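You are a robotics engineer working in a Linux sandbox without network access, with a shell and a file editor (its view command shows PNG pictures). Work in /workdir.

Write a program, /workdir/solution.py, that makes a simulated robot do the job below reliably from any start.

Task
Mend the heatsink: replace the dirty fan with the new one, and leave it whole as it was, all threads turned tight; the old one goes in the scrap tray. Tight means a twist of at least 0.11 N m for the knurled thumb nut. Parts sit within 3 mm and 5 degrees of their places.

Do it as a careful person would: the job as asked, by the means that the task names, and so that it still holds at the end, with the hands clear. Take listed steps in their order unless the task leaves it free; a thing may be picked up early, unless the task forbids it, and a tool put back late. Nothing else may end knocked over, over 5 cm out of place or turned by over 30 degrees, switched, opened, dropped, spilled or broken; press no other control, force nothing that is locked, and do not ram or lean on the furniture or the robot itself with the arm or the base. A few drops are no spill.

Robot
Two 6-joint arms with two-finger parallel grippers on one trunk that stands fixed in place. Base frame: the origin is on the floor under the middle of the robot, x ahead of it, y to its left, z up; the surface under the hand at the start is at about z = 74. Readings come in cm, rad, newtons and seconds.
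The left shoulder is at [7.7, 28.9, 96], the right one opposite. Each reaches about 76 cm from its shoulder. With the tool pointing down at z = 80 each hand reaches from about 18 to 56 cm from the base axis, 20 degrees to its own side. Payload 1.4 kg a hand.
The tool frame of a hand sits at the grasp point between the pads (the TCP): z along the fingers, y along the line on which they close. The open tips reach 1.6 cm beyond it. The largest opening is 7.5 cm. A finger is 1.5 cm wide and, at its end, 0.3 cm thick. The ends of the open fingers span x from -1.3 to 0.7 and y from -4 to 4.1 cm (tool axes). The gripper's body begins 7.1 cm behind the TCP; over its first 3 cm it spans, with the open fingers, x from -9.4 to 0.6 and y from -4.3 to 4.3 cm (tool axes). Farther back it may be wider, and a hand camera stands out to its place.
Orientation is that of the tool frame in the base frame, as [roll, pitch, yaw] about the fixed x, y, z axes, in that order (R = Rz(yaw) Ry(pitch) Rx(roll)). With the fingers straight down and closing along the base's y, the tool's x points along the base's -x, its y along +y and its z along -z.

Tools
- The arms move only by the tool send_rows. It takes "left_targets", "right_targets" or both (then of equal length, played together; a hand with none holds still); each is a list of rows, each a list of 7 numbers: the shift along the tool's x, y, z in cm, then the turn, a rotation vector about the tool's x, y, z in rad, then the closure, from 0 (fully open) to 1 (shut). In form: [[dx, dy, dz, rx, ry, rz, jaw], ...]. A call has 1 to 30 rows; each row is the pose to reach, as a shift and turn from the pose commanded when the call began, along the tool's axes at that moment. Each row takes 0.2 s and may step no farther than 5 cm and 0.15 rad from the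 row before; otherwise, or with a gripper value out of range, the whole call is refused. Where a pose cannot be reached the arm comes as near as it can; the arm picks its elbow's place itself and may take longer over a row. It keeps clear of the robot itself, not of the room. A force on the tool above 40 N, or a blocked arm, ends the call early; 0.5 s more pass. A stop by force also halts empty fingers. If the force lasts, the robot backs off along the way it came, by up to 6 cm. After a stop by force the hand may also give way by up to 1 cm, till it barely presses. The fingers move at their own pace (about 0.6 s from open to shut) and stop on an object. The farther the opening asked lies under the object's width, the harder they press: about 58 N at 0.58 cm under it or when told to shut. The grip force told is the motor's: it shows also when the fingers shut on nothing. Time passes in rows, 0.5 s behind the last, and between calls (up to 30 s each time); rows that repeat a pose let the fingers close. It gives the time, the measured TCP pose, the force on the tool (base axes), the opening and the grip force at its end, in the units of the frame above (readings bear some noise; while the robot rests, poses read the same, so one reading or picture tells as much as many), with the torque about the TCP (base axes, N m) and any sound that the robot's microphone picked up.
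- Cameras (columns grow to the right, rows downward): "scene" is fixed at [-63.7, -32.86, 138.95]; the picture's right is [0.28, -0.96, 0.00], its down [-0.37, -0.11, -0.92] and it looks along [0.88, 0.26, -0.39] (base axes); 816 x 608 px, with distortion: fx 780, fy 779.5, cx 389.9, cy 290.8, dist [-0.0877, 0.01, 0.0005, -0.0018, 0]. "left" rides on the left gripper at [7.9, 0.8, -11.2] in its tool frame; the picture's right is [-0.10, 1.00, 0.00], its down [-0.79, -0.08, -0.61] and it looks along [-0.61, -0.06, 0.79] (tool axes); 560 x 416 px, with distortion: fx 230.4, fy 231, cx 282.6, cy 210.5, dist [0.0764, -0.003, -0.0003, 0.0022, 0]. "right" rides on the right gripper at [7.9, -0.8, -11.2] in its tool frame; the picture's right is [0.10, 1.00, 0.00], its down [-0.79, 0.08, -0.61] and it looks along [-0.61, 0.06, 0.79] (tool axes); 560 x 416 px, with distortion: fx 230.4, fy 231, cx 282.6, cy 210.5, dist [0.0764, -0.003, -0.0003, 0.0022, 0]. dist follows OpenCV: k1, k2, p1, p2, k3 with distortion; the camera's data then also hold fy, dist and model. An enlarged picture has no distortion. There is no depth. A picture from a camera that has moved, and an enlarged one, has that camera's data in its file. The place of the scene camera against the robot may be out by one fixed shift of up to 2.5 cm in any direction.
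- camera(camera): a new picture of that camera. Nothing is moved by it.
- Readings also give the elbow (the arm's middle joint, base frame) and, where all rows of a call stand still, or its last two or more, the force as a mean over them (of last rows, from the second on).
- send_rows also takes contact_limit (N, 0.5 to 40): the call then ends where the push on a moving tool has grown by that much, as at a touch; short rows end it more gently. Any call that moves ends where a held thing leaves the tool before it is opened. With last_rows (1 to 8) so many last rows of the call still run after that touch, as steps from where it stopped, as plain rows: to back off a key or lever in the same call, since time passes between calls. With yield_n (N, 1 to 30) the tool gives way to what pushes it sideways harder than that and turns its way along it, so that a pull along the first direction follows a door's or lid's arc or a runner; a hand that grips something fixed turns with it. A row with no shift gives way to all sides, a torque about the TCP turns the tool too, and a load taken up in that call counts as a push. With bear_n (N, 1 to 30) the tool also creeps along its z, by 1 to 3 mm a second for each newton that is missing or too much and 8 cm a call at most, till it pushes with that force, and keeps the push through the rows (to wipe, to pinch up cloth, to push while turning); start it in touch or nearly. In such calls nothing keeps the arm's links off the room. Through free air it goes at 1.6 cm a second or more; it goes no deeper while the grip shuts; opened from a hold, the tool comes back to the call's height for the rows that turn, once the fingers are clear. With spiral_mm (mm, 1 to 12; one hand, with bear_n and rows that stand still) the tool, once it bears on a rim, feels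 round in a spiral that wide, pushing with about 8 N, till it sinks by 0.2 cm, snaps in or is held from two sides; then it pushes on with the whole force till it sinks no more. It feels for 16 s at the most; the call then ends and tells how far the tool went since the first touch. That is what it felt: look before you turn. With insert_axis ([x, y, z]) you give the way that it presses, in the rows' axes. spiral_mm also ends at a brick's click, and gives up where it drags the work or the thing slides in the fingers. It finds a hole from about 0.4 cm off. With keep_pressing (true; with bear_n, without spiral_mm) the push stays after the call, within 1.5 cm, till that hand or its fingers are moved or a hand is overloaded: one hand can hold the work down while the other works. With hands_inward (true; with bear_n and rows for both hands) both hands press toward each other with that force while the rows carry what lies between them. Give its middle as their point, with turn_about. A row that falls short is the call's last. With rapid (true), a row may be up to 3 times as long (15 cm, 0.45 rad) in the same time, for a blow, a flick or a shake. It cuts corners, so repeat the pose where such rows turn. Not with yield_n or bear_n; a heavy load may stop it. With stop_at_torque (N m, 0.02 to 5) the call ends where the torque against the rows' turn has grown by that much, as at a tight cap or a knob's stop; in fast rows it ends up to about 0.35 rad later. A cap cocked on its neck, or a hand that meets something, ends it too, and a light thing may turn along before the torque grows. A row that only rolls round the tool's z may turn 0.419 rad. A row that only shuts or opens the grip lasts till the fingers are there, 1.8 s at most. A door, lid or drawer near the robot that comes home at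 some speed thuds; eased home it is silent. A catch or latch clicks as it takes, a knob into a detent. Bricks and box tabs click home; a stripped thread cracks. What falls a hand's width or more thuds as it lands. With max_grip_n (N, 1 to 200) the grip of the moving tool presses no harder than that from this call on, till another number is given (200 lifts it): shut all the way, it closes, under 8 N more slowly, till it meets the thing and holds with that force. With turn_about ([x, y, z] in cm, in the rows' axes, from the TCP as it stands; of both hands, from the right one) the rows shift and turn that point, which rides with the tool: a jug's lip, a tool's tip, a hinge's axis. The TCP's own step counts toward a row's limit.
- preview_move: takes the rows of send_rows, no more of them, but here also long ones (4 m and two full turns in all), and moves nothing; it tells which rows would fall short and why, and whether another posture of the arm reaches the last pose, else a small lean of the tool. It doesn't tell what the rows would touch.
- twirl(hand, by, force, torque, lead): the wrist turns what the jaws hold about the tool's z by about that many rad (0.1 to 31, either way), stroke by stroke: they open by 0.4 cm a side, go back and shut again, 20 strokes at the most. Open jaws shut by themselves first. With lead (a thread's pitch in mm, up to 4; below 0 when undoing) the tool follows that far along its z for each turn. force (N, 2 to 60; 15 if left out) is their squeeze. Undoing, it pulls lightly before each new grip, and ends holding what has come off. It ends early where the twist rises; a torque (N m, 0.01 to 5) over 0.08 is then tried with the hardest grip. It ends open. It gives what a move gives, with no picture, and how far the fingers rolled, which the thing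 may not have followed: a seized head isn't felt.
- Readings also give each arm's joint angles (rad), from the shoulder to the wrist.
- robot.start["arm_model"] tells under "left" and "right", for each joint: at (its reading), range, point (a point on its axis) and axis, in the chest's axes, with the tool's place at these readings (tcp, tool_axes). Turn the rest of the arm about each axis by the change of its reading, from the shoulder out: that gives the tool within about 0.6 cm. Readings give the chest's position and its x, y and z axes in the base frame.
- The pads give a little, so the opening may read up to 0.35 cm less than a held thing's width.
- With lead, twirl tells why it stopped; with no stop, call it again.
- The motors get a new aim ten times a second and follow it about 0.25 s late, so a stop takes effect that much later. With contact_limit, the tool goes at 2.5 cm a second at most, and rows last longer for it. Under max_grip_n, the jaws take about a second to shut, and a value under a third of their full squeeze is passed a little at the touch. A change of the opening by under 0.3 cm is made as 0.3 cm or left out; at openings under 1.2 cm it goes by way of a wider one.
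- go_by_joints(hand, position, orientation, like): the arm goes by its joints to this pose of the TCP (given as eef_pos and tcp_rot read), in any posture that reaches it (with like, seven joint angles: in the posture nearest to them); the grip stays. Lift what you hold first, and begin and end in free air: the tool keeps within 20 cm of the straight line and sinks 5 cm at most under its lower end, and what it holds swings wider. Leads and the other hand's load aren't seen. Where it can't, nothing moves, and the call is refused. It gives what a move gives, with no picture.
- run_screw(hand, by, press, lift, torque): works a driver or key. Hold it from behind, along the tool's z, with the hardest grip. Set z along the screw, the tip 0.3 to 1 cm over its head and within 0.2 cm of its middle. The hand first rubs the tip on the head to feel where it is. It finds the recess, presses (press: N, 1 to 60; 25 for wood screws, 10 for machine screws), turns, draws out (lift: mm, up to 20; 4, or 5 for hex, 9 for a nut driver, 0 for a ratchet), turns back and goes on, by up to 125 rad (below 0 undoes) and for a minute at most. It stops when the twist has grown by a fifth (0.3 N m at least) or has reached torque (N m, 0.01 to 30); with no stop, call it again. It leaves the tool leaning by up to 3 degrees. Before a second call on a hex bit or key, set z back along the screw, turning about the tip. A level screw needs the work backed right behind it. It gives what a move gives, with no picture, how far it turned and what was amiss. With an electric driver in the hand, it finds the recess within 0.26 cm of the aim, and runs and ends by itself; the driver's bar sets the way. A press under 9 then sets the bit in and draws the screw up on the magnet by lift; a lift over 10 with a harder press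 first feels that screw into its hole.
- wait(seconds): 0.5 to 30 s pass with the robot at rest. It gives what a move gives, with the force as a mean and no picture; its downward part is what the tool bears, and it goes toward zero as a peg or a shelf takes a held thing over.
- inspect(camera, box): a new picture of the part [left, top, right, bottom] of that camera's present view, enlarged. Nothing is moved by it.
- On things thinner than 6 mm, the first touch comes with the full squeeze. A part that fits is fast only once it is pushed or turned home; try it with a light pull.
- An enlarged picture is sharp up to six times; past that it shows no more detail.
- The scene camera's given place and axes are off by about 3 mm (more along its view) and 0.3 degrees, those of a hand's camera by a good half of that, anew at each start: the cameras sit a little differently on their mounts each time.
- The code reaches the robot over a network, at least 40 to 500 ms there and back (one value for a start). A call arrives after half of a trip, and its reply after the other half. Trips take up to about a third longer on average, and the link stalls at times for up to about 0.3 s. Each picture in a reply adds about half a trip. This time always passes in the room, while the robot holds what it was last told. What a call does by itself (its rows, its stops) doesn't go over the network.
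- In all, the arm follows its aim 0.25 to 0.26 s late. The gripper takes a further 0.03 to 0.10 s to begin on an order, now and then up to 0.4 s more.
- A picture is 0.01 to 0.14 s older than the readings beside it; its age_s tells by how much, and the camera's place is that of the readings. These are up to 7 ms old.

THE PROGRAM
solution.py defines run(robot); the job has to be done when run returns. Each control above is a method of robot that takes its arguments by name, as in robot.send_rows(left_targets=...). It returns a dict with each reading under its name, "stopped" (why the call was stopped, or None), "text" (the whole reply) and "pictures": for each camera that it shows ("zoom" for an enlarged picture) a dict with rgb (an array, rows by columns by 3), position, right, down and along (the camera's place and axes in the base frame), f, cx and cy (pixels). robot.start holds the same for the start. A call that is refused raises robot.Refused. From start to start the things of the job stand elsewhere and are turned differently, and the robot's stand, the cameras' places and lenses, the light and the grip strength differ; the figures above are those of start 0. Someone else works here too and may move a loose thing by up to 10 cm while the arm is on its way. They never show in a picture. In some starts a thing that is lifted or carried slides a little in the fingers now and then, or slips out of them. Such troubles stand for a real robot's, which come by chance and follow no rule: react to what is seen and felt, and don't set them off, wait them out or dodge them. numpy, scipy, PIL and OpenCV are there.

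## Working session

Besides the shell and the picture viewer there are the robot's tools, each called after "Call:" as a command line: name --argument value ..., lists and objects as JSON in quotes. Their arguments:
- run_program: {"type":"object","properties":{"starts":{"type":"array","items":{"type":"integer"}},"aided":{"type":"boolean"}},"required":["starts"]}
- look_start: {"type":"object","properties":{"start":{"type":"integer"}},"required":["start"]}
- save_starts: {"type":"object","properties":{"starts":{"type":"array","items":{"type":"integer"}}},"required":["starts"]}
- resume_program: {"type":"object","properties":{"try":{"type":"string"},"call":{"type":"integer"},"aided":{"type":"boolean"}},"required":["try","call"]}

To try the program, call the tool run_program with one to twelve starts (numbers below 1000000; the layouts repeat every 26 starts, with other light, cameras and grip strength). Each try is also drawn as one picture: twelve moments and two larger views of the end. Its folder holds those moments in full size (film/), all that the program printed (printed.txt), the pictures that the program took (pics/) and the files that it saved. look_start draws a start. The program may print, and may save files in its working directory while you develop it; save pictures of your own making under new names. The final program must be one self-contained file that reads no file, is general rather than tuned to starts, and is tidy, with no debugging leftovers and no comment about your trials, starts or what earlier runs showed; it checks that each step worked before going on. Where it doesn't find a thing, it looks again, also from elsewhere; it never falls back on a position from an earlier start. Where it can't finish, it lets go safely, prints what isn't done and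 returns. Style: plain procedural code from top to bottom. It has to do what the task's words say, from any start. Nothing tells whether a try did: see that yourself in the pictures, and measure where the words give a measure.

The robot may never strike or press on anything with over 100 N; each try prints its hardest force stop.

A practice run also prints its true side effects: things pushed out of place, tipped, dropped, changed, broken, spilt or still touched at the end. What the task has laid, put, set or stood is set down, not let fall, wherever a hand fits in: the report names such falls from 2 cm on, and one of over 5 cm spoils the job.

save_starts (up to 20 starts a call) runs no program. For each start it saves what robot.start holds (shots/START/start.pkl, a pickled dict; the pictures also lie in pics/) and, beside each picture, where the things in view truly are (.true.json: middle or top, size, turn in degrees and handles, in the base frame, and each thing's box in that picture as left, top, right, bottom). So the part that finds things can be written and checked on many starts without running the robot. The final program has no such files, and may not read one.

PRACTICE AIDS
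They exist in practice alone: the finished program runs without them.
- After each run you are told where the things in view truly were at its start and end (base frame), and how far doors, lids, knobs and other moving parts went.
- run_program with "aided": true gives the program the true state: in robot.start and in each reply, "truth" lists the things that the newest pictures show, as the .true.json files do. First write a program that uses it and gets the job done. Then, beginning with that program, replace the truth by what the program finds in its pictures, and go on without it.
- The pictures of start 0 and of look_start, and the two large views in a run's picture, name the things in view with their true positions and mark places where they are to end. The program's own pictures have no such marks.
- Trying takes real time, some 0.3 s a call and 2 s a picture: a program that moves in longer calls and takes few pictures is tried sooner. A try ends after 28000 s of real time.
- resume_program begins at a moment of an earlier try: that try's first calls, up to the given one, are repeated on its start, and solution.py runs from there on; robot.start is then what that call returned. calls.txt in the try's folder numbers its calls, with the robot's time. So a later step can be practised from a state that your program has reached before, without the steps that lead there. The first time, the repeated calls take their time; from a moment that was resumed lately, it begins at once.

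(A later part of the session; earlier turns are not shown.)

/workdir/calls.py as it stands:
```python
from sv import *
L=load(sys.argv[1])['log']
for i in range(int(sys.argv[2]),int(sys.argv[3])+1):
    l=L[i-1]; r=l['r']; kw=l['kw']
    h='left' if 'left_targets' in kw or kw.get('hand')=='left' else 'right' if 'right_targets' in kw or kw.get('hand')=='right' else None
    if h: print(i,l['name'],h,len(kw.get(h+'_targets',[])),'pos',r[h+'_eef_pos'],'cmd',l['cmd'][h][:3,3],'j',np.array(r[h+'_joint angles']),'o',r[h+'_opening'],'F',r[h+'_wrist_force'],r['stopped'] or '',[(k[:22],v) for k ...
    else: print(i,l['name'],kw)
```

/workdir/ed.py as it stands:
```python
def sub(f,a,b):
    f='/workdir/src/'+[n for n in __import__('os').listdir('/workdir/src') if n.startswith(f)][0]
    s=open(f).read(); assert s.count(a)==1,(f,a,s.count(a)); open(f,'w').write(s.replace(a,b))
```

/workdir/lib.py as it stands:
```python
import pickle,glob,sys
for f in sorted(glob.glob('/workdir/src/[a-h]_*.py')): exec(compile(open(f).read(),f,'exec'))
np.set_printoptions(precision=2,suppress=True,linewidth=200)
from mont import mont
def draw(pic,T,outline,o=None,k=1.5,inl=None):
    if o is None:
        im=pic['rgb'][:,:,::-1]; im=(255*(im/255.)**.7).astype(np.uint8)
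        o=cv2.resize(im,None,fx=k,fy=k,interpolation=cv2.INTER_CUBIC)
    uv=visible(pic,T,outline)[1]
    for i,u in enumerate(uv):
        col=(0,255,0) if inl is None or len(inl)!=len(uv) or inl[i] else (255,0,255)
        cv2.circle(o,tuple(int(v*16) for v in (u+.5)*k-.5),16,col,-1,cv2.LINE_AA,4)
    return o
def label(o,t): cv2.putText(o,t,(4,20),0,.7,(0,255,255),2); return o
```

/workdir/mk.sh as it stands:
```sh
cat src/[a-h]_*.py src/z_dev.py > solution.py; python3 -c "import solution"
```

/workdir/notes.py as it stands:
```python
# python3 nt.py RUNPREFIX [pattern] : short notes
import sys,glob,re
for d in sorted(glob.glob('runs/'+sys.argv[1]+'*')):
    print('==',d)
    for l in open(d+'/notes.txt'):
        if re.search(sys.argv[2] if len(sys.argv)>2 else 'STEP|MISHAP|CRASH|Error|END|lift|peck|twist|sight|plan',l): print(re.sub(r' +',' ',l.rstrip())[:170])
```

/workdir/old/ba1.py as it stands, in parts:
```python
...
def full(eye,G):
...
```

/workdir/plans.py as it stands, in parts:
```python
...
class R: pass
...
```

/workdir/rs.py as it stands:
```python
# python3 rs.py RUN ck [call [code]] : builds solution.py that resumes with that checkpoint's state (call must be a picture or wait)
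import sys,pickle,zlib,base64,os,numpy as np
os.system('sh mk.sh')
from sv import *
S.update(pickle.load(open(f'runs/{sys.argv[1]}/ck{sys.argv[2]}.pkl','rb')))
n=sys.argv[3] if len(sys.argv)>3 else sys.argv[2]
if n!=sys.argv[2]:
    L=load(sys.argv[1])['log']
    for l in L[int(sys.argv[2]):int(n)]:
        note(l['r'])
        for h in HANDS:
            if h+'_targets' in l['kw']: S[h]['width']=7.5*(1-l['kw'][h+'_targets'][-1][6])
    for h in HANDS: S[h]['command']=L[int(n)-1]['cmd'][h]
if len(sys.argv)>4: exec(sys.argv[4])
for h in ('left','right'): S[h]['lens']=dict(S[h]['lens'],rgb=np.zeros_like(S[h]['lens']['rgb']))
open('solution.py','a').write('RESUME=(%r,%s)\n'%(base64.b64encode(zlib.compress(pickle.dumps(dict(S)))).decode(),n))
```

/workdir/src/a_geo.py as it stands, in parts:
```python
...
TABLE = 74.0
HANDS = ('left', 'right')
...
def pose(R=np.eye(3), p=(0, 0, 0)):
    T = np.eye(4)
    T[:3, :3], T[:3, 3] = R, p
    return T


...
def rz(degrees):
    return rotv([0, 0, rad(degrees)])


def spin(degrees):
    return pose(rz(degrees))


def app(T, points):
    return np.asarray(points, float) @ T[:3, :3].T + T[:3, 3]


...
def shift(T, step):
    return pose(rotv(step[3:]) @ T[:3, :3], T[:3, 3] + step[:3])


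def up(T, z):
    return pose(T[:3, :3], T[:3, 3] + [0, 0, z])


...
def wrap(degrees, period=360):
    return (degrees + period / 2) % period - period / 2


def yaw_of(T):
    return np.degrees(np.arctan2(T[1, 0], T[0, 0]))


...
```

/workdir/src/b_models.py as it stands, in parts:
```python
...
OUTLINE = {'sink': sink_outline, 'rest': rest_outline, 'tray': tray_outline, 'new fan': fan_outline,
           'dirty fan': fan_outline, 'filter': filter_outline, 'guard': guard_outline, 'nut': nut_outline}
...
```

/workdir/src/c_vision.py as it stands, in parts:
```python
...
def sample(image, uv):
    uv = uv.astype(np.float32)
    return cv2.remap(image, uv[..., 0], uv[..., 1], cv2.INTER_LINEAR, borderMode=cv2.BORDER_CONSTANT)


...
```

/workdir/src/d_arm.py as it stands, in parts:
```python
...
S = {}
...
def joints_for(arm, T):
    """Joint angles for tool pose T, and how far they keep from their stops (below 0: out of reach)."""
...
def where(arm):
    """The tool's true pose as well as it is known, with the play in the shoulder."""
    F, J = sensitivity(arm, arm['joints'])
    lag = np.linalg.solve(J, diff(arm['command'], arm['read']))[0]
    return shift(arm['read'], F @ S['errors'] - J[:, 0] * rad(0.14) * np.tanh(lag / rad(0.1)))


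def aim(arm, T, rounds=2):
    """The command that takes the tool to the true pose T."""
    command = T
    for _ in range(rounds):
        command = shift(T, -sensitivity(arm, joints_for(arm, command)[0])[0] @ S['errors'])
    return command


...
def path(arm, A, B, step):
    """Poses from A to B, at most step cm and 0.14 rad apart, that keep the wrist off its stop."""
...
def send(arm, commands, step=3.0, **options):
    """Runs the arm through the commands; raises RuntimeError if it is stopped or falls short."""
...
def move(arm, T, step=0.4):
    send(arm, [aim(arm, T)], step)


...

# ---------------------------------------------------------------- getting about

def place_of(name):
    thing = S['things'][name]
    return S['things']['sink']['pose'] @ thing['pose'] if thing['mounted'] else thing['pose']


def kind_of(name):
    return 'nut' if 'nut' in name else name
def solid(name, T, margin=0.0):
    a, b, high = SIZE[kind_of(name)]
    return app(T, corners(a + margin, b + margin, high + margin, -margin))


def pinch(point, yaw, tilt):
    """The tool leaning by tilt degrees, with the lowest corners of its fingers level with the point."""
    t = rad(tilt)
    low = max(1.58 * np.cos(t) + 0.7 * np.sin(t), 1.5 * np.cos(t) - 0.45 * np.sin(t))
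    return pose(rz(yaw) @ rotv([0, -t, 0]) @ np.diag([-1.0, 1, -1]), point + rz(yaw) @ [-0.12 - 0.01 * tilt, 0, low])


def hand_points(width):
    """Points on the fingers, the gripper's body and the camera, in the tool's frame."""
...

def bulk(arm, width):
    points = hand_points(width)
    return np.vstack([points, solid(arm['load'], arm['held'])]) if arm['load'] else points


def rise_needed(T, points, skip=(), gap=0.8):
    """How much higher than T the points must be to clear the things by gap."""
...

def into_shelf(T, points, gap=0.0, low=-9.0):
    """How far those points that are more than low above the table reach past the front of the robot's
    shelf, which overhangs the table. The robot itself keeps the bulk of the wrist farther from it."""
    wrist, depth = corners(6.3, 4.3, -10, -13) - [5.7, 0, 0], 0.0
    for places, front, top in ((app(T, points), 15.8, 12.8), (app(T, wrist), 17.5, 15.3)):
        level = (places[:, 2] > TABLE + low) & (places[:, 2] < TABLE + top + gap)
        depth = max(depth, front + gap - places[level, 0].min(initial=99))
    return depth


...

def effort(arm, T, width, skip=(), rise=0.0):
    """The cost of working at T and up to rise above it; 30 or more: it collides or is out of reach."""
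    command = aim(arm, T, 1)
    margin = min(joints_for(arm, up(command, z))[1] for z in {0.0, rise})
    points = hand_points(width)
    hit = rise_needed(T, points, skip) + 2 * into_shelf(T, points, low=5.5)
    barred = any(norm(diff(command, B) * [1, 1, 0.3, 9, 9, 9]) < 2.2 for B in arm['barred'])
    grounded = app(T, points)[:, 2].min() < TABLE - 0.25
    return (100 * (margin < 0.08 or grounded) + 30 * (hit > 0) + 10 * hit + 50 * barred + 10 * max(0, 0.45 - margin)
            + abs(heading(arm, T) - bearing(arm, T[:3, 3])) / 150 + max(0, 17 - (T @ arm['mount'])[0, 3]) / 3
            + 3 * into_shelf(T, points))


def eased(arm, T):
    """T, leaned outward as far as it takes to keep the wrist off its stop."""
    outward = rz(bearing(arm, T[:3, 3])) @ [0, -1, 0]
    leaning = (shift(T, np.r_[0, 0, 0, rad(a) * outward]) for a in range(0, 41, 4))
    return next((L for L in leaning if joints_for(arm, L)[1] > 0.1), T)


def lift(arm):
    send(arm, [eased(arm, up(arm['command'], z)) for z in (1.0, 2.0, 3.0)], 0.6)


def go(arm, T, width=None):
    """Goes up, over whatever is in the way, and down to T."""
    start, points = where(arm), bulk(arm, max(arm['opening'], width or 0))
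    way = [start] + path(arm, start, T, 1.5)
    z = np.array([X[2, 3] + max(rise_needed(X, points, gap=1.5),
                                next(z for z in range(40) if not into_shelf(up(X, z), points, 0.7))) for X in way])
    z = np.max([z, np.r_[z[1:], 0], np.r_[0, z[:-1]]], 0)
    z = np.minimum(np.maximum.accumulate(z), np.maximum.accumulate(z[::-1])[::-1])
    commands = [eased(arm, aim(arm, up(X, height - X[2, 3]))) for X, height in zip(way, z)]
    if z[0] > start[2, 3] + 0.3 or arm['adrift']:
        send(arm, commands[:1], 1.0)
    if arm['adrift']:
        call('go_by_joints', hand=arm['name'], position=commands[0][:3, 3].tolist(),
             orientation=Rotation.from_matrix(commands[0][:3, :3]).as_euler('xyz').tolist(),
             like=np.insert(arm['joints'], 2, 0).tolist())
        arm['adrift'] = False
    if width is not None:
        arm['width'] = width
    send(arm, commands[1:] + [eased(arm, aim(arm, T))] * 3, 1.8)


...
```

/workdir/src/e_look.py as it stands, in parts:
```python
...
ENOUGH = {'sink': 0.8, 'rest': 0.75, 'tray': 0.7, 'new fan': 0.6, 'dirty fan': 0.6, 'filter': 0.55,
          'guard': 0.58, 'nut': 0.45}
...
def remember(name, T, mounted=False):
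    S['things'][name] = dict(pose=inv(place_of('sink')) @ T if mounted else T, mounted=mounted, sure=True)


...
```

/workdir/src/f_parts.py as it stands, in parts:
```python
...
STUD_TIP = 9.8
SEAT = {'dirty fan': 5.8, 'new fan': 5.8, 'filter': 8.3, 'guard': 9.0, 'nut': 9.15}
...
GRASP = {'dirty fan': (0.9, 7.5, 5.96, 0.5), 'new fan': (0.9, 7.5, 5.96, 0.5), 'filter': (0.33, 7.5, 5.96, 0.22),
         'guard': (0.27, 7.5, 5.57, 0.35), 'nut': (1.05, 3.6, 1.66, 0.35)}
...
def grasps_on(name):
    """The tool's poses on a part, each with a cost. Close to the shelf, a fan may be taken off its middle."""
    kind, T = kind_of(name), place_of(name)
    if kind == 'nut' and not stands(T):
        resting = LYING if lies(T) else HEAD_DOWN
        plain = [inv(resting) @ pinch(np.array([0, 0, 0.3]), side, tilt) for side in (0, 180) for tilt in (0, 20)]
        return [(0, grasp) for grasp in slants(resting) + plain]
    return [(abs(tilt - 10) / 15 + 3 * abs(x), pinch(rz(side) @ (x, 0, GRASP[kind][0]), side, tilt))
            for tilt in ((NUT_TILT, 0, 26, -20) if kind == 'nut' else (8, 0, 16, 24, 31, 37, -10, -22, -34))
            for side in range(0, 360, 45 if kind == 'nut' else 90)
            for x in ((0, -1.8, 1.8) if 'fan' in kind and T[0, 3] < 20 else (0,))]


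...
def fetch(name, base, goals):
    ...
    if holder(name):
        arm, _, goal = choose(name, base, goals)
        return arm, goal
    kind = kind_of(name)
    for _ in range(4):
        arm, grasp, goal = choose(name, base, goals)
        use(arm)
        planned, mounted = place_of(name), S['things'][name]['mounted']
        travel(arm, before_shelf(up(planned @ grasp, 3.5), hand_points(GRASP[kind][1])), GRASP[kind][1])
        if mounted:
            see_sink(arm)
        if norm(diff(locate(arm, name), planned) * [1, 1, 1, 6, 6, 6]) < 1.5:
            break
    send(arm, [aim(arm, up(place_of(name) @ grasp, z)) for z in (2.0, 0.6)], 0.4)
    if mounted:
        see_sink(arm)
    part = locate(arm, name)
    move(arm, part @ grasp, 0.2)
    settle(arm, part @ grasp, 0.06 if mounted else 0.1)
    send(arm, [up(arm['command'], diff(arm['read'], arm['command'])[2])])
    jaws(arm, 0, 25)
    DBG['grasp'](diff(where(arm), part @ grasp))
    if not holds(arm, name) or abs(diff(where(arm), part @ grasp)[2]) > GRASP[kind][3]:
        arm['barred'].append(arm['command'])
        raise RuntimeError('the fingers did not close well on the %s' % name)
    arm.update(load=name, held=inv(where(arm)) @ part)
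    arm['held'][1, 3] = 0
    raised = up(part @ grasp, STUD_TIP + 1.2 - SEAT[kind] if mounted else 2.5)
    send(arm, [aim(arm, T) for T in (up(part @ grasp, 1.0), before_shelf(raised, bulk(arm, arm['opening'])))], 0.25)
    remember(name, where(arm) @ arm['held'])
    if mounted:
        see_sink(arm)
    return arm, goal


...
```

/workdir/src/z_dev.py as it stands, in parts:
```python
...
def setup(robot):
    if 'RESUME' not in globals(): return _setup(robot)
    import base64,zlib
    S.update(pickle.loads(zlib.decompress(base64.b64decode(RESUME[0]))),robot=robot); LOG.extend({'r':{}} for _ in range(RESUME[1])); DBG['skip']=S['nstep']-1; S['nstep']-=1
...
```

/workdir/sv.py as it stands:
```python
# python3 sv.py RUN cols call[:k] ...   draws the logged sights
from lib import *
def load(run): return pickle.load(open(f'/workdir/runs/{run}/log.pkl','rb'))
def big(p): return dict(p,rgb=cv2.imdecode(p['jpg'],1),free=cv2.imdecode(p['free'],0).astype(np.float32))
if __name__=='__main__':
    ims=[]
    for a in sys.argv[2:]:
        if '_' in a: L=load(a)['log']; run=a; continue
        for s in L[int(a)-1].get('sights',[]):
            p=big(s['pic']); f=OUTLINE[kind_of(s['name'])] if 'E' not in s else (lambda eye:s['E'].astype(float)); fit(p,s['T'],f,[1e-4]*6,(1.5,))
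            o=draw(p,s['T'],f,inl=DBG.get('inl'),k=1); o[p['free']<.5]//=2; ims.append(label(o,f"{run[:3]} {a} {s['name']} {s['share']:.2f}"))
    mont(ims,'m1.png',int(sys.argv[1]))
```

```bash
cd /workdir; cat > e3.py <<'E'
from ed import sub
s=open('/workdir/src/d_arm.py').read()
a=s.index('def into_shelf('); b=s.index('def effort(')
sub('d',s[a:b],'''def into_shelf(arm, command, gap, passing=False):
    """How far the hand and its load reach past the front of the robot's shelf, which overhangs the table.
    A hand that is passing up or down has to keep out from under it, too."""
    balls = np.array([(x, s * y, z, radius) for s in (-1, 1) for x, y, z, radius in HAND_BALLS])
    if arm['load']:
        balls = np.vstack([balls, np.c_[solid(arm['load'], arm['held']), np.full(8, 0.5)]])
    x, _, z = app(command, balls[:, :3]).T
    beside = np.maximum(z - SHELF_TOP, 0 if passing else np.maximum(SHELF_UNDERSIDE - z, 0))
    room = (balls[:, 3] + gap) ** 2 - beside ** 2
    return (SHELF_FRONT + np.sqrt(abs(room)) - x)[room > 0].max(initial=0)


def before_shelf(arm, T, passing=True):
    """T, drawn out from the shelf as far as needed, and in the plane of the fingers if that leads out."""
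    way = np.cross(T[:3, 1], [0, 0, 1])
    way = way / way[0] if abs(way[0]) > 0.5 else np.array([1, 0, 0])
    return shift(T, np.r_[into_shelf(arm, aim(arm, T), 0.8 if passing else 0.2, passing) * way, 0, 0, 0])


''')
sub('d','''def bulk(arm, width):
    points = hand_points(width)
    return np.vstack([points, solid(arm['load'], arm['held'])]) if arm['load'] else points


''','')
sub('d','''# ---------------------------------------------------------------- getting about
''','''# ---------------------------------------------------------------- getting about

SHELF_FRONT, SHELF_UNDERSIDE, SHELF_TOP = 16, TABLE + 6, TABLE + 12
# The room that the robot keeps between a hand and its own body: pairs of balls in the tool's frame.
HAND_BALLS = ((-0.4, 3.3, 0, 1.5), (-1.8, 3.4, -4.3, 3.2), (-7.5, 4.3, -7, 2.5), (-1, 4.6, -6.7, 2.2),
              (8.5, 1, -11.6, 2.4), (-4.2, 0, -15, 3.8))

''')
sub('d','''    hit = rise_needed(T, points, skip) + 2 * into_shelf(T, points, low=5.5)
''','''    hit = rise_needed(T, points, skip) + into_shelf(arm, command, 0)
''')
sub('d','''            + 3 * into_shelf(T, points))''','''            + 4 * into_shelf(arm, command, 0.8, True))''')
sub('d','''    start, points = where(arm), bulk(arm, max(arm['opening'], width or 0))
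    way = [start] + path(arm, start, T, 1.5)
    z = np.array([X[2, 3] + max(rise_needed(X, points, gap=1.5),
                                next(z for z in range(40) if not into_shelf(up(X, z), points, 0.7))) for X in way])
''','''    def over_shelf(X):
        command = aim(arm, X, 1)
        return next(z for z in range(40) if not into_shelf(arm, up(command, z), 0.7, True))

    start, points = where(arm), hand_points(max(arm['opening'], width or 0))
    if arm['load']:
        points = np.vstack([points, solid(arm['load'], arm['held'])])
    way = [start] + path(arm, start, T, 1.5)
    z = np.array([X[2, 3] + max(rise_needed(X, points, gap=1.5), over_shelf(X)) for X in way])
''')
sub('d','''    send(arm, [eased(arm, up(arm['command'], z)) for z in (1.0, 2.0, 3.0)], 0.6)''',
'''    send(arm, [eased(arm, before_shelf(arm, up(arm['command'], z), z > 2)) for z in (1.0, 2.0, 3.0)], 0.6)''')
sub('f','''before_shelf(up(planned @ grasp, 3.5), hand_points(GRASP[kind][1]))''','''before_shelf(arm, up(planned @ grasp, 3.5))''')
sub('f','''    send(arm, [aim(arm, up(place_of(name) @ grasp, z)) for z in (2.0, 0.6)], 0.4)
''','''    move(arm, before_shelf(arm, up(place_of(name) @ grasp, 0.6), False))
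''')
sub('f','''    raised = up(part @ grasp, STUD_TIP + 1.2 - SEAT[kind] if mounted else 2.5)
    send(arm, [aim(arm, T) for T in (up(part @ grasp, 1.0), before_shelf(raised, bulk(arm, arm['opening'])))], 0.25)
''','''    move(arm, before_shelf(arm, up(part @ grasp, STUD_TIP + 1.2 - SEAT[kind] if mounted else 2.5)), 0.25)
''')
sub('f','''(8, 0, 16, 24, 31, 37, -10, -22, -34))''','''(8, 0, 16, 24, 31, 37, -10, -22, -34, -40))''')
E
python3 e3.py; cat > t21.py <<'E'
from sv import *
S.update(pickle.load(open('runs/038_start318/ck357.pkl','rb')))
L=load('038_start318')['log']; T=L[389]['sights'][0]['T']@spin(180); remember('new fan',T); print(T[:3,3],yaw_of(T))
res=[]
for hand in HANDS:
  arm=S[hand]
  for side in range(0,360,90):
    for tilt in (0,16,31,37,45,50,-10,-22,-34,-40,-45):
      for off in (0,-1.8,1.8,2.3):
        for h in (0.9,1.4):
          G=T@pinch(rz(side)@np.array([off,0,h]),side,tilt)
          res.append((round(effort(arm,G,7.5,('new fan',),3.5),1),round(into_shelf(arm,aim(arm,G),0),1),hand,int(wrap(yaw_of(T)+side)),tilt,off,h,(G@arm['mount'])[:3,3].round(0)))
for r in sorted(res,key=lambda r:r[0])[:14]: print(*r)
E
python3 t21.py; cat plans.py
```

```text
[17.08 -9.94 74.34] -147.61417466714693
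4.6 0.0 right 32 -34 2.3 1.4 [19. -9. 91.]
5.2 0.0 right 32 -22 2.3 1.4 [ 17. -11.  91.]
5.3 0.0 right 32 -22 2.3 0.9 [ 17. -11.  90.]
6.3 0.0 right 32 -34 1.8 0.9 [ 19. -10.  91.]
6.3 0.0 right 32 -34 1.8 1.4 [ 19. -10.  91.]
7.2 0.0 left 32 -34 2.3 1.4 [19. -8. 91.]
8.9 0.0 left 32 -34 1.8 0.9 [18. -8. 91.]
8.9 0.0 left 32 -34 1.8 1.4 [18. -8. 91.]
35.2 0.0 right 32 -34 2.3 0.9 [19. -9. 91.]
37.8 0.0 left 32 -34 2.3 0.9 [19. -8. 91.]
38.1 0.1 right 32 -22 1.8 1.4 [ 17. -11.  91.]
38.2 0.1 right 32 -22 1.8 0.9 [ 17. -11.  90.]
38.4 0.1 left 32 -22 2.3 1.4 [16. -9. 91.]
38.5 0.1 left 32 -22 2.3 0.9 [16. -9. 90.]
# offline: plan costs for every layout from the true places
from lib import *
import json
class R: pass
for st in map(int,sys.argv[1:]):
    r=R(); r.start=pickle.load(open(f'shots/{st}/start.pkl','rb')); S.clear(); setup(r)
    tr={}
    for f in glob.glob(f'shots/{st}/pics/*.true.json'):
        for t in json.load(open(f))['things']: tr[t['name']]=t
    def P(n): t=tr[n]; return pose(rz(t['turn_deg'] if 'turn_deg' in t else [v for k,v in t.items() if 'turn' in k or 'yaw' in k][0]),(*t['centre'][:2],TABLE))
    if 'new fan' not in tr or 'copper heatsink' not in tr: print(st,'missing'); continue
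    H=P('copper heatsink'); remember('sink',H); remember('rest',H@pose(p=(16,9.5,0))); remember('tray',H@pose(p=(-18.5,-2,0))); remember('new fan',P('new fan'))
    out=[]; sq=(0,90,180,270)
    for n,b,g in (('guard','rest',(0,4,1)),('filter','rest',(0,-4,1.2)),('dirty fan','tray',(0,0,.4))):
        S['things'][n]=dict(pose=pose(p=(0,0,SEAT[n])),mounted=True,sure=True)
        try: c,a,gr,go_=choose(n,b,[(0,pose(rz(a),g)) for a in sq]); out.append('%s %.1f %s t%d'%(n[:3],c,a['name'][0],180-lean_of(gr))); remember(n,place_of(b)@go_)
        except RuntimeError: out.append(n+' NONE')
    for n in ('new fan','filter','guard'):
        try: c,a,gr,go_=choose(n,'sink',[(20*(a!=0),pose(rz(a),(0,0,SEAT[n]))) for a in sq]); out.append('%s %.1f %s t%d'%(n[:3],c,a['name'][0],180-lean_of(gr))); S['things'][n]['mounted']=True
        except RuntimeError: out.append(n+' NONE')
    print(st,H[:2,3],' | '.join(out))
```

```bash
cd /workdir; python3 - <<'E'
from ed import sub
sub('f',''', -22, -34, -40))''',''', -22, -34))''')
sub('f','''(0, -1.8, 1.8) if''','''(0, -2, 2) if''')
E
sed -i 's/=choose(/=plan_for(/g; s/except RuntimeError/except (RuntimeError,ValueError)/' plans.py; time python3 plans.py 0 3 6 7 12 14 16 18 21 22 25 | cut -c1-200; python3 rs.py 038_start318 357 366 "S['things']['new fan']['sure']=False; S['right']['trained']=True"; cat > stop.txt <<'E'
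_mount=mount
def mount(name):
    if name!='new fan': raise SystemError('stop')
    _mount(name)
E
cat stop.txt >> solution.py
```

```text
0 [38.2 -1.4] gua 0.9 r t7 | fil 0.8 r t7 | dir 0.8 l t7 | new 38.6 r t10 | fil 0.8 r t7 | gua 0.9 r t7
3 [41.7 -4.9] gua 1.0 r t7 | fil 0.9 r t7 | dir 1.0 l t16 | new 2.7 r t10 | fil 0.9 r t7 | gua 1.0 r t7
6 [38.2 -1.4] gua 0.9 r t7 | fil 0.8 r t7 | dir 0.8 l t7 | new 3.1 r t10 | fil 0.8 r t7 | gua 0.9 r t7
7 [38.2 -1.4] gua 0.9 r t7 | fil 0.8 r t7 | dir 0.8 l t7 | new 3.9 r t21 | fil 0.8 r t7 | gua 0.9 r t7
12 [38.2 -1.4] gua 0.9 r t7 | fil 0.8 r t7 | dir 0.8 l t7 | new 3.0 r t10 | fil 0.8 r t7 | gua 0.9 r t7
14 [45.3  5.7] gua 1.6 r t24 | fil 1.0 l t16 | dir 1.2 l t16 | new 0.8 l t7 | fil 1.0 l t16 | gua 1.6 r t24
16 [38.2 -1.4] gua 0.9 r t7 | fil 0.8 r t7 | dir 0.8 l t7 | new 3.5 r t10 | fil 0.8 r t7 | gua 0.9 r t7
18 [ 41.7 -12. ] gua 1.0 r t7 | fil 1.0 r t7 | dir 1.6 l t24 | new 3.6 r t21 | fil 1.0 r t7 | gua 1.0 r t7
21 [38.2 -1.4] gua 0.9 r t7 | fil 0.8 r t7 | dir 0.8 l t7 | new 2.6 l t10 | fil 0.8 r t7 | gua 0.9 r t7
22 [45.3  5.7] gua 1.6 r t24 | fil 1.0 l t16 | dir 1.2 l t16 | new 2.4 l t24 | fil 1.0 l t16 | gua 1.6 r t24
25 [41.7 -4.9] gua 1.0 r t7 | fil 0.9 r t7 | dir 1.0 l t16 | new 6.4 l t10 | fil 0.9 r t7 | gua 1.0 r t7
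real	0m36.251s
user	0m36.235s
sys	0m0.062s
```

Call:
resume_program --try "038_start318" --call 366

```text
start 318: the program ran to its end; ended at 1827 s after 511 calls; force stops 0; side effects: none; picture: runs/045_start318/film.png
truly, at the start (base frame, cm): new fan middle [23.5, -5.9, 75.2], turned -145.0 degrees; dust filter middle [38.2, -1.4, 82.6], turned -135.0 degrees; wire guard middle [38.2, -1.4, 83.4], turned -135.0 degrees; knurled thumb nut middle [38.2, 2.1, 84.1], turned -135.0 degrees; knurled thumb nut middle [38.2, -4.9, 84.1], turned -135.0 degrees; dirty fan middle [38.2, -1.4, 81.0], turned -135.0 degrees; cool scrap top [49.9, 13.1, 74.4], turned -135.0 degrees; copper heatsink middle [38.2, -1.4, 78.9], turned -135.0 degrees; ribbed parts rest middle [33.6, -19.4, 74.6], turned -135.0 degrees; brown parts box lid flap middle [20.5, -24.0, 74.1], turned to 0.0 degrees (shut 90.0, open 0.0); scrap tray middle [49.9, 13.1, 75.7], turned -135.0 degrees; brown parts box lid middle [14.0, -30.6, 74.1], turned to 0.0 degrees (shut 90.0, open 0.0); brown parts box right lid wing middle [21.7, -37.9, 74.1], turned to 0.0 degrees (shut 90.0, open 0.0); brown parts box left back ear middle [-1.2, -29.2, 74.1], turned to 0.0 degrees (shut 90.0, open 0.0); brown parts box back wall middle [7.1, -37.4, 74.1], turned to -0.0 degrees (shut 90.0, open 0.0)
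truly, at the end (base frame, cm): new fan middle [15.9, -10.3, 75.2], turned -148.0 degrees; dust filter middle [36.5, -22.4, 75.5], turned -135.0 degrees; wire guard middle [30.8, -16.7, 75.4], turned -135.0 degrees; knurled thumb nut middle [26.8, 2.2, 75.0], turned 103.0 degrees; knurled thumb nut middle [46.5, -17.8, 75.0], turned 148.0 degrees; dirty fan middle [49.9, 13.0, 75.6], turned -45.0 degrees; cool scrap top [49.9, 13.1, 74.4], turned -135.0 degrees; brown parts box right lid wing middle [21.7, -37.9, 74.1], turned to 0.0 degrees (shut 90.0, open 0.0); brown parts box right back ear middle [15.3, -45.7, 74.1], turned to 0.0 degrees (shut 90.0, open 0.0); brown parts box lid middle [14.0, -30.6, 74.1], turned to 0.0 degrees (shut 90.0, open 0.0); brown parts box lid flap middle [20.5, -24.0, 74.1], turned to 0.0 degrees (shut 90.0, open 0.0); brown parts box back wall middle [7.1, -37.4, 74.1], turned to -0.0 degrees (shut 90.0, open 0.0); ribbed parts rest middle [33.6, -19.4, 74.6], turned -135.0 degrees; leaflet middle [23.6, -68.1, 87.3], turned -135.0 degrees; door lever middle [57.3, 58.9, 102.1], turned to -0.0 degrees (shut 0.0, open 40.0); brown parts box middle [-0.1, -44.7, 74.1], turned -45.0 degrees
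truly, parts that move: brown parts box lid flap turns from 90 (shut) to 0 (open) degrees: 0 at the start, 0 to 0 on the way, 0 at the end; brown parts box lid turns from 90 (shut) to 0 (open) degrees: 0 at the start, 0 to 0 on the way, 0 at the end; brown parts box right lid wing turns from 90 (shut) to 0 (open) degrees: 0 at the start, 0 to 0 on the way, 0 at the end; brown parts box left back ear turns from 90 (shut) to 0 (open) degrees: 0 at the start, 0 to 0 on the way, 0 at the end; brown parts box back wall turns from 90 (shut) to 0 (open) degrees: -0 at the start, -0 to -0 on the way, -0 at the end; door lever turns from 0 (shut) to 40 (open) degrees: -0 at the start, -0 to -0 on the way, -0 at the end; brown parts box right back ear turns from 90 (shut) to 0 (open) degrees: 0 at the start, 0 to 0 on the way, 0 at the end; door turns from 0 (shut) to 100 (open) degrees: 0 at the start, 0 to 0 on the way, 0 at the end
Trying again: the new fan is nowhere to be seen
Trying again: the new fan is not where it was
Trying again: right hand out of reach, approached as far as the arm can
Trying again: right hand out of reach, approached as far as the arm can
Trying again: the new fan is not where it was
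Trying again: right hand out of reach, approached as far as the arm can
Giving up: the new fan is nowhere to be seen. Not done: mount the new fan, mount the filter, mount the guard, tighten the first nut, tighten the second nut.
```

```bash
cd /workdir; python3 notes.py 045 '.' | grep -v stroke | grep '^\[' | cut -c1-170 | head -60
```

```text
[366] STEP mount the new fan 0 None
[372] hunt new fan 0.59 [ 17.12 -10. 74.07] 1
[378] hunt new fan 0.49 [17.11 -9.81 74.1 ] 0
[384] hunt new fan 0.57 [17.13 -9.9 74.29] 0
[390] hunt new fan 0.00 [ 31.31 -13.33 75.1 ] 0
[391] hunt new fan 0.00 [37.93 -6.31 75. ] 0
[392] hunt new fan 0.00 [33.51 -2.01 75. ] 0
[408] hunt new fan 0.10 [ 17.46 -10.01 74.15] 1
[411] hunt new fan 0.54 [17.15 -9.97 74.34] 0
[416] hunt new fan 0.59 [17.03 -9.76 74.03] 0
[421] hunt new fan 0.47 [17.16 -9.72 74.08] 0
[429] hunt new fan 0.54 [17.16 -9.92 74.33] 0
[434] hunt new fan 0.00 [37.52 -5.55 75. ] 0
[435] hunt new fan 0.00 [ 30.11 -14.2 75.1 ] 0
[436] hunt new fan 0.00 [ 31.84 -13.05 75.1 ] 0
[441] hunt new fan 0.56 [17.14 -9.99 74.41] 0
[446] hunt new fan 0.00 [41.97 6.19 75. ] 0
[447] hunt new fan 0.00 [44.35 -0.42 75. ] 0
[452] hunt new fan 0.00 [44.16 1.71 75. ] 0
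[453] hunt new fan 0.00 [49.03 10.88 74.4 ] 0
[469] hunt new fan 0.00 [ 31.27 -14.74 75.1 ] 0
[470] hunt new fan 0.00 [ 39.14 -22.31 75.1 ] 0
[471] hunt new fan 0.00 [ 37.33 -23.49 75.1 ] 0
[473] MISHAP the new fan is nowhere to be seen @ mount mount find hunt
[480] hunt new fan 0.63 [17.11 -9.99 74.06] 1
[482] sight new fan 0.75 [ 0.14 0.88 2.77 0.88 0.87 -0.6 ]
[482] label [0.93 0.1 0.42 0.1 ]
[482] plan new fan 20.49 left tilt 34 turn 85 goal [0. 0. 5.8] 0
[482] plan new fan 20.49 left tilt 34 turn 85 goal [0. 0. 5.8] 0
[485] sight new fan 0.41 [-1.31 -0.86 -0.59 -1.28 3.7 0. ]
[485] MISHAP the new fan is not where it was @ mount mount fetch locate
[491] hunt new fan 0.47 [ 17.12 -10. 74.39] 0
[497] hunt new fan 0.47 [17.13 -9.68 74.08] 0
[503] hunt new fan 0.48 [17.25 -9.98 74.41] 0
[508] hunt new fan 0.50 [17. -9.81 74.1 ] 0
[509] hunt new fan 0.00 [ 30.7 -13.77 75.1 ] 0
[510] hunt new fan 0.00 [32.85 -2.28 75. ] 0
[517] hunt new fan 0.47 [17.08 -9.94 74.37] 0
[522] hunt new fan 0.51 [17.28 -9.69 73.98] 0
[527] hunt new fan 0.52 [17.1 -9.69 74.11] 0
[530] hunt new fan 0.48 [17.14 -9.79 74.1 ] 0
[533] hunt new fan 0.58 [17.2 -9.73 74.1 ] 0
[539] hunt new fan 0.55 [17.23 -9.92 74.28] 0
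[542] hunt new fan 0.60 [17.3 -9.88 74.27] 0
[543] hunt new fan 0.00 [ 30.33 -14.83 75.1 ] 0
[546] hunt new fan 0.53 [17.18 -9.99 74.43] 0
[552] hunt new fan 0.00 [38. -6.67 75. ] 0
[557] hunt new fan 0.00 [37.59 -5.25 75. ] 0
[558] hunt new fan 0.00 [39.46 4.99 75. ] 0
[559] hunt new fan 0.00 [33.67 -1.44 75. ] 0
[566] MISHAP right hand out of reach, approached as far as the arm can @ mount mount find hunt look_at travel go send
[574] hunt new fan 0.19 [ 17.48 -10.46 73.3 ] 10
[579] hunt new fan 0.49 [17.18 -9.7 74.08] 0
[585] hunt new fan 0.45 [17.05 -9.91 74.19] 2
[590] hunt new fan 0.50 [17. -9.78 74.07] 0
[591] hunt new fan 0.00 [ 31.11 -13.59 75.1 ] 0
[598] hunt new fan 0.46 [17.11 -9.98 74.34] 0
[603] hunt new fan 0.31 [17.4 -9.43 73.6 ] 6
[608] hunt new fan 0.53 [17.08 -9.74 74.09] 0
[611] hunt new fan 0.48 [17.2 -9.77 74.05] 0
```

```bash
cd /workdir; cat > e4.py <<'E'
from ed import sub
sub('c','''    keep = sample(picture['free'], uv[None])[0] > 0.99
''','''    keep = (sample(picture['free'], uv[None])[0] > 0.99) & ~behind_shelf(picture['camera'][:3, 3], places)
''')
sub('c','''def visible(''','''def behind_shelf(eye, places):
    rays = (eye - places) / (eye[2] - places[:, 2:] + 1e-9)
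    return np.any([(places[:, 2] < z) & (z < eye[2]) & (places[:, 0] + rays[:, 0] * (z - places[:, 2]) < SHELF_FRONT + 0.5)
                   for z in (SHELF_UNDERSIDE, SHELF_TOP)], 0)


def visible(''')
sub('d','''SHELF_FRONT, SHELF_UNDERSIDE, SHELF_TOP = 16, TABLE + 6, TABLE + 12
''','')
sub('a','''TABLE = 74.0
''','''TABLE = 74.0
# The arms stand on a shelf that overhangs the table.
SHELF_FRONT, SHELF_UNDERSIDE, SHELF_TOP = 16, TABLE + 6, TABLE + 12
''')
sub('d','''reach past the front of the robot's shelf, which overhangs the table.''','''reach past the front of the robot's shelf.''')
sub('e','''    behind_shelf = picture['camera'][0, 3] < 18 and expected[0, 3] < 27
    return seen if share >= ENOUGH[kind] * (0.65 if behind_shelf else 1) and''','''    shaded = behind_shelf(picture['camera'][:3, 3], solid(name, expected, 1.0)).any()
    return seen if share >= ENOUGH[kind] * (0.7 if shaded else 1) and''')
sub('f','''        if share > max(ENOUGH[kind], 0.55) and visible(close, seen, OUTLINE[kind])[4].mean() > 0.7:''',
'''        if share > 0.55 and visible(close, seen, OUTLINE[kind])[4].mean() > (0.7 if kind == 'nut' else 0.55):''')
E
python3 e4.py; cat > t24.py <<'E'
import sys; sys.argv=['x']
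exec(open('plans.py').read().split('for st in')[0])
st=0
r=R(); r.start=pickle.load(open(f'shots/{st}/start.pkl','rb')); S.clear(); setup(r)
H=pose(rz(-135),(38.2,-1.4,74)); remember('sink',H); remember('rest',H@pose(p=(16,9.5,0))); T=pose(rz(-87),(20.5,-9.7,74)); remember('new fan',T)
res=[]
for hand in HANDS:
  arm=S[hand]
  for side in range(0,360,90):
    for tilt in (0,8,16,24,31,37,45,-10,-16,-22,-34):
      for off in (0,-2,2):
          G=T@pinch(rz(side)@np.array([off,0,.9]),side,tilt)
          res.append((round(effort(arm,G,7.5,('new fan',),3.5),1),round(into_shelf(arm,aim(arm,G),0),1),round(rise_needed(G,hand_points(7.5),('new fan',)),1),round(joints_for(arm,G)[1],2),hand,int(wrap(yaw_of(T)+side)),tilt,off,(G@arm['mount'])[:3,3].round(0)))
for r in sorted(res,key=lambda r:r[0])[:14]: print(*r)
E
python3 t24.py; grep -A8 "mount the new fan" runs/038_start312/notes.txt runs/034_start104/notes.txt | grep -E "plan|sight" | cut -c1-150
```

```text
0.9 0.0 0.0 0.97 right 3 -22 -2 [ 16. -11.  90.]
1.1 0.0 0.0 0.75 left 3 -22 -2 [15. -9. 90.]
1.3 0.0 0.0 0.88 right 3 -16 -2 [ 14. -11.  89.]
1.5 0.0 0.0 0.8 left 3 -16 -2 [14. -9. 89.]
1.8 0.0 0.0 0.8 right 3 -10 -2 [ 13. -11.  89.]
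2.0 0.0 0.0 0.84 left 3 -10 -2 [12. -9. 89.]
35.5 0.0 0.5 0.95 right 3 -10 2 [ 17. -11.  89.]
35.8 0.0 0.5 0.76 left 3 -10 2 [16. -9. 89.]
35.9 0.0 0.6 1.13 right 3 -34 -2 [ 18. -11.  90.]
36.0 0.0 0.6 0.63 left 3 -34 -2 [18. -9. 90.]
36.2 0.0 0.5 0.87 right 3 -10 0 [ 15. -11.  89.]
36.4 0.0 0.5 0.8 left 3 -10 0 [14. -9. 89.]
46.5 0.0 1.6 1.04 right 3 -16 2 [ 18. -11.  89.]
46.6 0.0 1.6 0.7 left 3 -16 2 [18. -9. 89.]
runs/038_start312/notes.txt-[320]   sight new fan  0.89 [-0.75  2.51  0.21 -0.12  0.13 -0.09]
runs/038_start312/notes.txt-[320]   plan new fan 38.87 right tilt 10 turn -87 goal [0.  0.  5.8] 0
runs/038_start312/notes.txt-[325]   sight new fan  0.58 [ 0.15 -0.6   1.06  0.17  0.37  0.08]
runs/038_start312/notes.txt-[327]   sight new fan  0.46 [-0.26  0.59 -0.22 -0.01 -0.01  0.14]
runs/038_start312/notes.txt-[337]   sight new fan held 0.83 [ 0.43 -0.62  0.19 -0.15 -0.15 -0.09]
runs/038_start312/notes.txt-[346]   sight new fan held 0.86 [ 0.08  0.11  0.07 -0.02  0.09  0.01]
runs/034_start104/notes.txt-[309]   sight new fan  0.88 [-0.84  2.12  0.83 -0.26  0.09 -0.17]
runs/034_start104/notes.txt-[309]   plan new fan 3.40 right tilt 21 turn -87 goal [0.  0.  5.8] 0
runs/034_start104/notes.txt-[314]   sight new fan  0.88 [-0.01  1.74  0.95  0.38  0.07  0.15]
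runs/034_start104/notes.txt-[316]   sight new fan  0.89 [ 0.09  0.63  0.06  0.05 -0.04  0.07]
runs/034_start104/notes.txt-[325]   sight new fan held 0.86 [ 0.04 -0.75 -0.02  0.1   0.23 -0.21]
runs/034_start104/notes.txt-[334]   sight new fan held 0.85 [ 0.34  0.28  0.51  0.04 -0.09  0.03]
```

```bash
cd /workdir; python3 - <<'E'
from ed import sub
sub('f','''if 'fan' in kind and T[0, 3] < 20 else''','''if 'fan' in kind and T[0, 3] < 24 else''')
E
python3 plans.py 0 7 25 | cut -c1-200; python3 rs.py 038_start318 357 366 "S['things']['new fan']['sure']=False; S['right']['trained']=True"; cat stop.txt >> solution.py
```

```text
0 [38.2 -1.4] gua 0.9 r t7 | fil 0.8 r t7 | dir 0.8 l t7 | new 10.1 r t21 | fil 0.8 r t7 | gua 0.9 r t7
7 [38.2 -1.4] gua 0.9 r t7 | fil 0.8 r t7 | dir 0.8 l t7 | new 3.9 r t21 | fil 0.8 r t7 | gua 0.9 r t7
25 [41.7 -4.9] gua 1.0 r t7 | fil 0.9 r t7 | dir 1.0 l t16 | new 6.4 l t10 | fil 0.9 r t7 | gua 1.0 r t7
```

Call:
resume_program --try "038_start318" --call 366

```text
start 318: the program ran to its end; ended at 990 s after 119 calls; force stops 0; side effects: none; picture: runs/046_start318/film.png
truly, at the start (base frame, cm): new fan middle [23.5, -5.9, 75.2], turned -145.0 degrees; dust filter middle [38.2, -1.4, 82.6], turned -135.0 degrees; wire guard middle [38.2, -1.4, 83.4], turned -135.0 degrees; knurled thumb nut middle [38.2, 2.1, 84.1], turned -135.0 degrees; knurled thumb nut middle [38.2, -4.9, 84.1], turned -135.0 degrees; dirty fan middle [38.2, -1.4, 81.0], turned -135.0 degrees; cool scrap top [49.9, 13.1, 74.4], turned -135.0 degrees; copper heatsink middle [38.2, -1.4, 78.9], turned -135.0 degrees; ribbed parts rest middle [33.6, -19.4, 74.6], turned -135.0 degrees; brown parts box lid flap middle [20.5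, -24.0, 74.1], turned to 0.0 degrees (shut 90.0, open 0.0); scrap tray middle [49.9, 13.1, 75.7], turned -135.0 degrees; brown parts box lid middle [14.0, -30.6, 74.1], turned to 0.0 degrees (shut 90.0, open 0.0); brown parts box right lid wing middle [21.7, -37.9, 74.1], turned to 0.0 degrees (shut 90.0, open 0.0); brown parts box left back ear middle [-1.2, -29.2, 74.1], turned to 0.0 degrees (shut 90.0, open 0.0); brown parts box back wall middle [7.1, -37.4, 74.1], turned to -0.0 degrees (shut 90.0, open 0.0)
truly, at the end (base frame, cm): new fan middle [15.9, -10.3, 75.2], turned -148.0 degrees; dust filter middle [36.5, -22.4, 75.5], turned -135.0 degrees; wire guard middle [30.8, -16.7, 75.4], turned -135.0 degrees; knurled thumb nut middle [26.8, 2.2, 75.0], turned 103.0 degrees; knurled thumb nut middle [46.5, -17.8, 75.0], turned 148.0 degrees; dirty fan middle [49.9, 13.0, 75.6], turned -45.0 degrees; cool scrap top [49.9, 13.1, 74.4], turned -135.0 degrees; brown parts box right lid wing middle [21.7, -37.9, 74.1], turned to 0.0 degrees (shut 90.0, open 0.0); brown parts box right back ear middle [15.3, -45.7, 74.1], turned to 0.0 degrees (shut 90.0, open 0.0); brown parts box lid middle [14.0, -30.6, 74.1], turned to 0.0 degrees (shut 90.0, open 0.0); brown parts box lid flap middle [20.5, -24.0, 74.1], turned to 0.0 degrees (shut 90.0, open 0.0); brown parts box back wall middle [7.1, -37.4, 74.1], turned to -0.0 degrees (shut 90.0, open 0.0); ribbed parts rest middle [33.6, -19.4, 74.6], turned -135.0 degrees; leaflet middle [23.6, -68.1, 87.3], turned -135.0 degrees; brown parts box left lid wing middle [6.7, -22.8, 74.1], turned to 0.0 degrees (shut 90.0, open 0.0); door lever middle [57.3, 58.9, 102.1], turned to -0.0 degrees (shut 0.0, open 40.0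)
truly, parts that move: brown parts box lid flap turns from 90 (shut) to 0 (open) degrees: 0 at the start, 0 to 0 on the way, 0 at the end; brown parts box lid turns from 90 (shut) to 0 (open) degrees: 0 at the start, 0 to 0 on the way, 0 at the end; brown parts box right lid wing turns from 90 (shut) to 0 (open) degrees: 0 at the start, 0 to 0 on the way, 0 at the end; brown parts box left back ear turns from 90 (shut) to 0 (open) degrees: 0 at the start, 0 to 0 on the way, 0 at the end; brown parts box back wall turns from 90 (shut) to 0 (open) degrees: -0 at the start, -0 to -0 on the way, -0 at the end; door lever turns from 0 (shut) to 40 (open) degrees: -0 at the start, -0 to -0 on the way, -0 at the end; brown parts box right back ear turns from 90 (shut) to 0 (open) degrees: 0 at the start, 0 to 0 on the way, 0 at the end; brown parts box left lid wing turns from 90 (shut) to 0 (open) degrees: 0 at the start, 0 to 0 on the way, 0 at the end
Trying again: left hand out of reach, approached as far as the arm can
Trying again: the new fan is not where it was
Trying again: the new fan is not where it was
Trying again: right hand out of reach, approached as far as the arm can
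Trying again: left hand out of reach, approached as far as the arm can
Trying again: left hand out of reach, approached as far as the arm can
Trying again: the new fan is not where it was
Trying again: the new fan is not where it was
Trying again: the new fan is not where it was
Giving up: left hand out of reach, approached as far as the arm can. Not done: mount the new fan, mount the filter, mount the guard, tighten the first nut, tighten the second nut.
```

```bash
cd /workdir; python3 notes.py $(ls runs | tail -1) '.' | grep -v stroke | grep '^\[' | grep -v "hunt new fan 0.00" | cut -c1-170 | head -50
```

```text
[366] STEP mount the new fan 0 None
[372] hunt new fan 0.67 [17.11 -9.99 74.07] 1
[374] sight new fan 0.73 [ 0.21 0.94 2.51 0.77 0.75 -0.43]
[374] label [0.93 0.09 0.42 0.1 ]
[374] plan new fan 20.49 left tilt 34 turn 85 goal [0. 0. 5.8] 0
[374] plan new fan 20.49 left tilt 34 turn 85 goal [0. 0. 5.8] 0
[376] MISHAP left hand out of reach, approached as far as the arm can @ mount mount fetch travel go send
[383] sight new fan 0.74 [-0.1 0.16 0.2 0.13 0.02 -0.14]
[383] label [0.93 0.1 0.42 0.1 ]
[383] plan new fan 20.48 left tilt 34 turn 85 goal [0. 0. 5.8] 0
[383] plan new fan 20.48 left tilt 34 turn 85 goal [0. 0. 5.8] 0
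[387] sight new fan 0.57 [-1.76 -0.95 -0.7 -1.34 3.32 0.03]
[387] MISHAP the new fan is not where it was @ mount mount fetch locate
[393] hunt new fan 0.65 [17.03 -9.98 74.44] 0
[395] sight new fan 0.72 [ 1.03 0.56 -1.11 0.04 -0.33 -0.03]
[395] label [0.93 0.1 0.42 0.11]
[395] plan new fan 20.43 left tilt 34 turn 85 goal [0. 0. 5.8] 0
[395] plan new fan 20.43 left tilt 34 turn 85 goal [0. 0. 5.8] 0
[399] sight new fan 0.58 [-1.63 -0.89 -0.75 -1.1 3.31 0.02]
[399] MISHAP the new fan is not where it was @ mount mount fetch locate
[405] hunt new fan 0.65 [17.1 -9.99 74.42] 0
[407] sight new fan 0.73 [ 1.3 0.81 -0.89 0.17 -0.25 -0.01]
[407] label [0.94 0.09 0.43 0.1 ]
[407] plan new fan 34.53 right tilt 21 turn 91 goal [0. 0. 5.8] 90
[407] plan new fan 34.53 right tilt 21 turn 91 goal [0. 0. 5.8] 90
[412] sight new fan 0.67 [-2.38 1.56 -1.13 -0.02 -0.01 -0.03]
[413] MISHAP right hand out of reach, approached as far as the arm can @ mount mount fetch move send
[421] sight new fan 0.76 [ 1.06 -1.38 1.27 0.08 0.06 -0.03]
[421] label [0.94 0.08 0.43 0.1 ]
[421] plan new fan 20.62 left tilt 34 turn 85 goal [0. 0. 5.8] 0
[421] plan new fan 20.62 left tilt 34 turn 85 goal [0. 0. 5.8] 0
[423] MISHAP left hand out of reach, approached as far as the arm can @ mount mount fetch travel go send
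[430] sight new fan 0.72 [ 0.39 -0.03 -0.04 -0. 0.03 -0.04]
[430] label [0.93 0.1 0.42 0.1 ]
[430] plan new fan 20.45 left tilt 34 turn 85 goal [0. 0. 5.8] 0
[430] plan new fan 20.45 left tilt 34 turn 85 goal [0. 0. 5.8] 0
[433] MISHAP left hand out of reach, approached as far as the arm can @ mount mount fetch travel go send
[440] sight new fan 0.74 [ 0.86 0.57 -0.14 -0.03 -0.06 0.18]
[440] label [0.92 0.11 0.42 0.1 ]
[440] plan new fan 49.74 left tilt 21 turn 85 goal [0. 0. 5.8] 0
[440] plan new fan 49.74 left tilt 21 turn 85 goal [0. 0. 5.8] 0
[443] sight new fan 0.66 [-0.8 -1.7 -0.77 -0.19 0.01 -0.02]
[443] MISHAP the new fan is not where it was @ mount mount fetch locate
[449] hunt new fan 0.65 [17.08 -9.99 74.39] 0
[451] sight new fan 0.71 [ 0.78 1.61 -1.08 0.44 -0.12 -0.06]
[451] label [0.93 0.09 0.44 0.1 ]
[451] plan new fan 50.33 left tilt 21 turn 85 goal [0. 0. 5.8] 0
[451] plan new fan 50.33 left tilt 21 turn 85 goal [0. 0. 5.8] 0
[455] sight new fan 0.67 [-0.43 -1.62 -0.27 -0.25 0.07 0.09]
[455] MISHAP the new fan is not where it was @ mount mount fetch locate
```

```bash
cd /workdir; python3 calls.py 046_start318 375 480 | grep -A0 "reach" | sed -e 's/  */ /g' | cut -c1-290; python3 sv.py 4 046_start318 387 412 443 383
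```

```text
376 send_rows left 4 pos [19.82, -7.88, 81.92] cmd [19.8 -7.79 83.5 ] j [0.89 0.76 0. 1.67 0.81 0.97 1.42] o 7.45 F [0.0, 0.3, 1.0] [('left hand out of reach', "row 2 (row 2: the arm would meet the robot's body; short by 1.2 cm and 0.0 rad)")]
--
423 send_rows left 4 pos [19.83, -7.89, 82.61] cmd [19.8 -7.78 83.49] j [0.9 0.75 0. 1.65 0.84 0.98 1.41] o 7.45 F [0.3, -0.3, 1.1] [('left hand out of reach', "row 2 (row 2: the arm would meet the robot's body; short by 1.7 cm and 0.0 rad)")]
--
433 send_rows left 3 pos [19.72, -7.89, 82.34] cmd [19.78 -7.82 81.97] j [0.9 0.76 0. 1.66 0.84 0.98 1.42] o 7.45 F [1.6, -1.7, -0.1] [('left hand out of reach', "row 1 (row 1: the arm would meet the robot's body; short by 1.4 cm and 0.0 rad)")]
--
478 send_rows left 4 pos [19.64, -7.7, 83.33] cmd [19.8 -7.82 83.49] j [0.9 0.74 0. 1.64 0.89 0.98 1.4 ] o 7.45 F [0.3, -1.4, -0.6] [('left hand out of reach', "row 1 (row 1: the arm would meet the robot's body; short by 1.3 cm and 0.0 rad)")]
```

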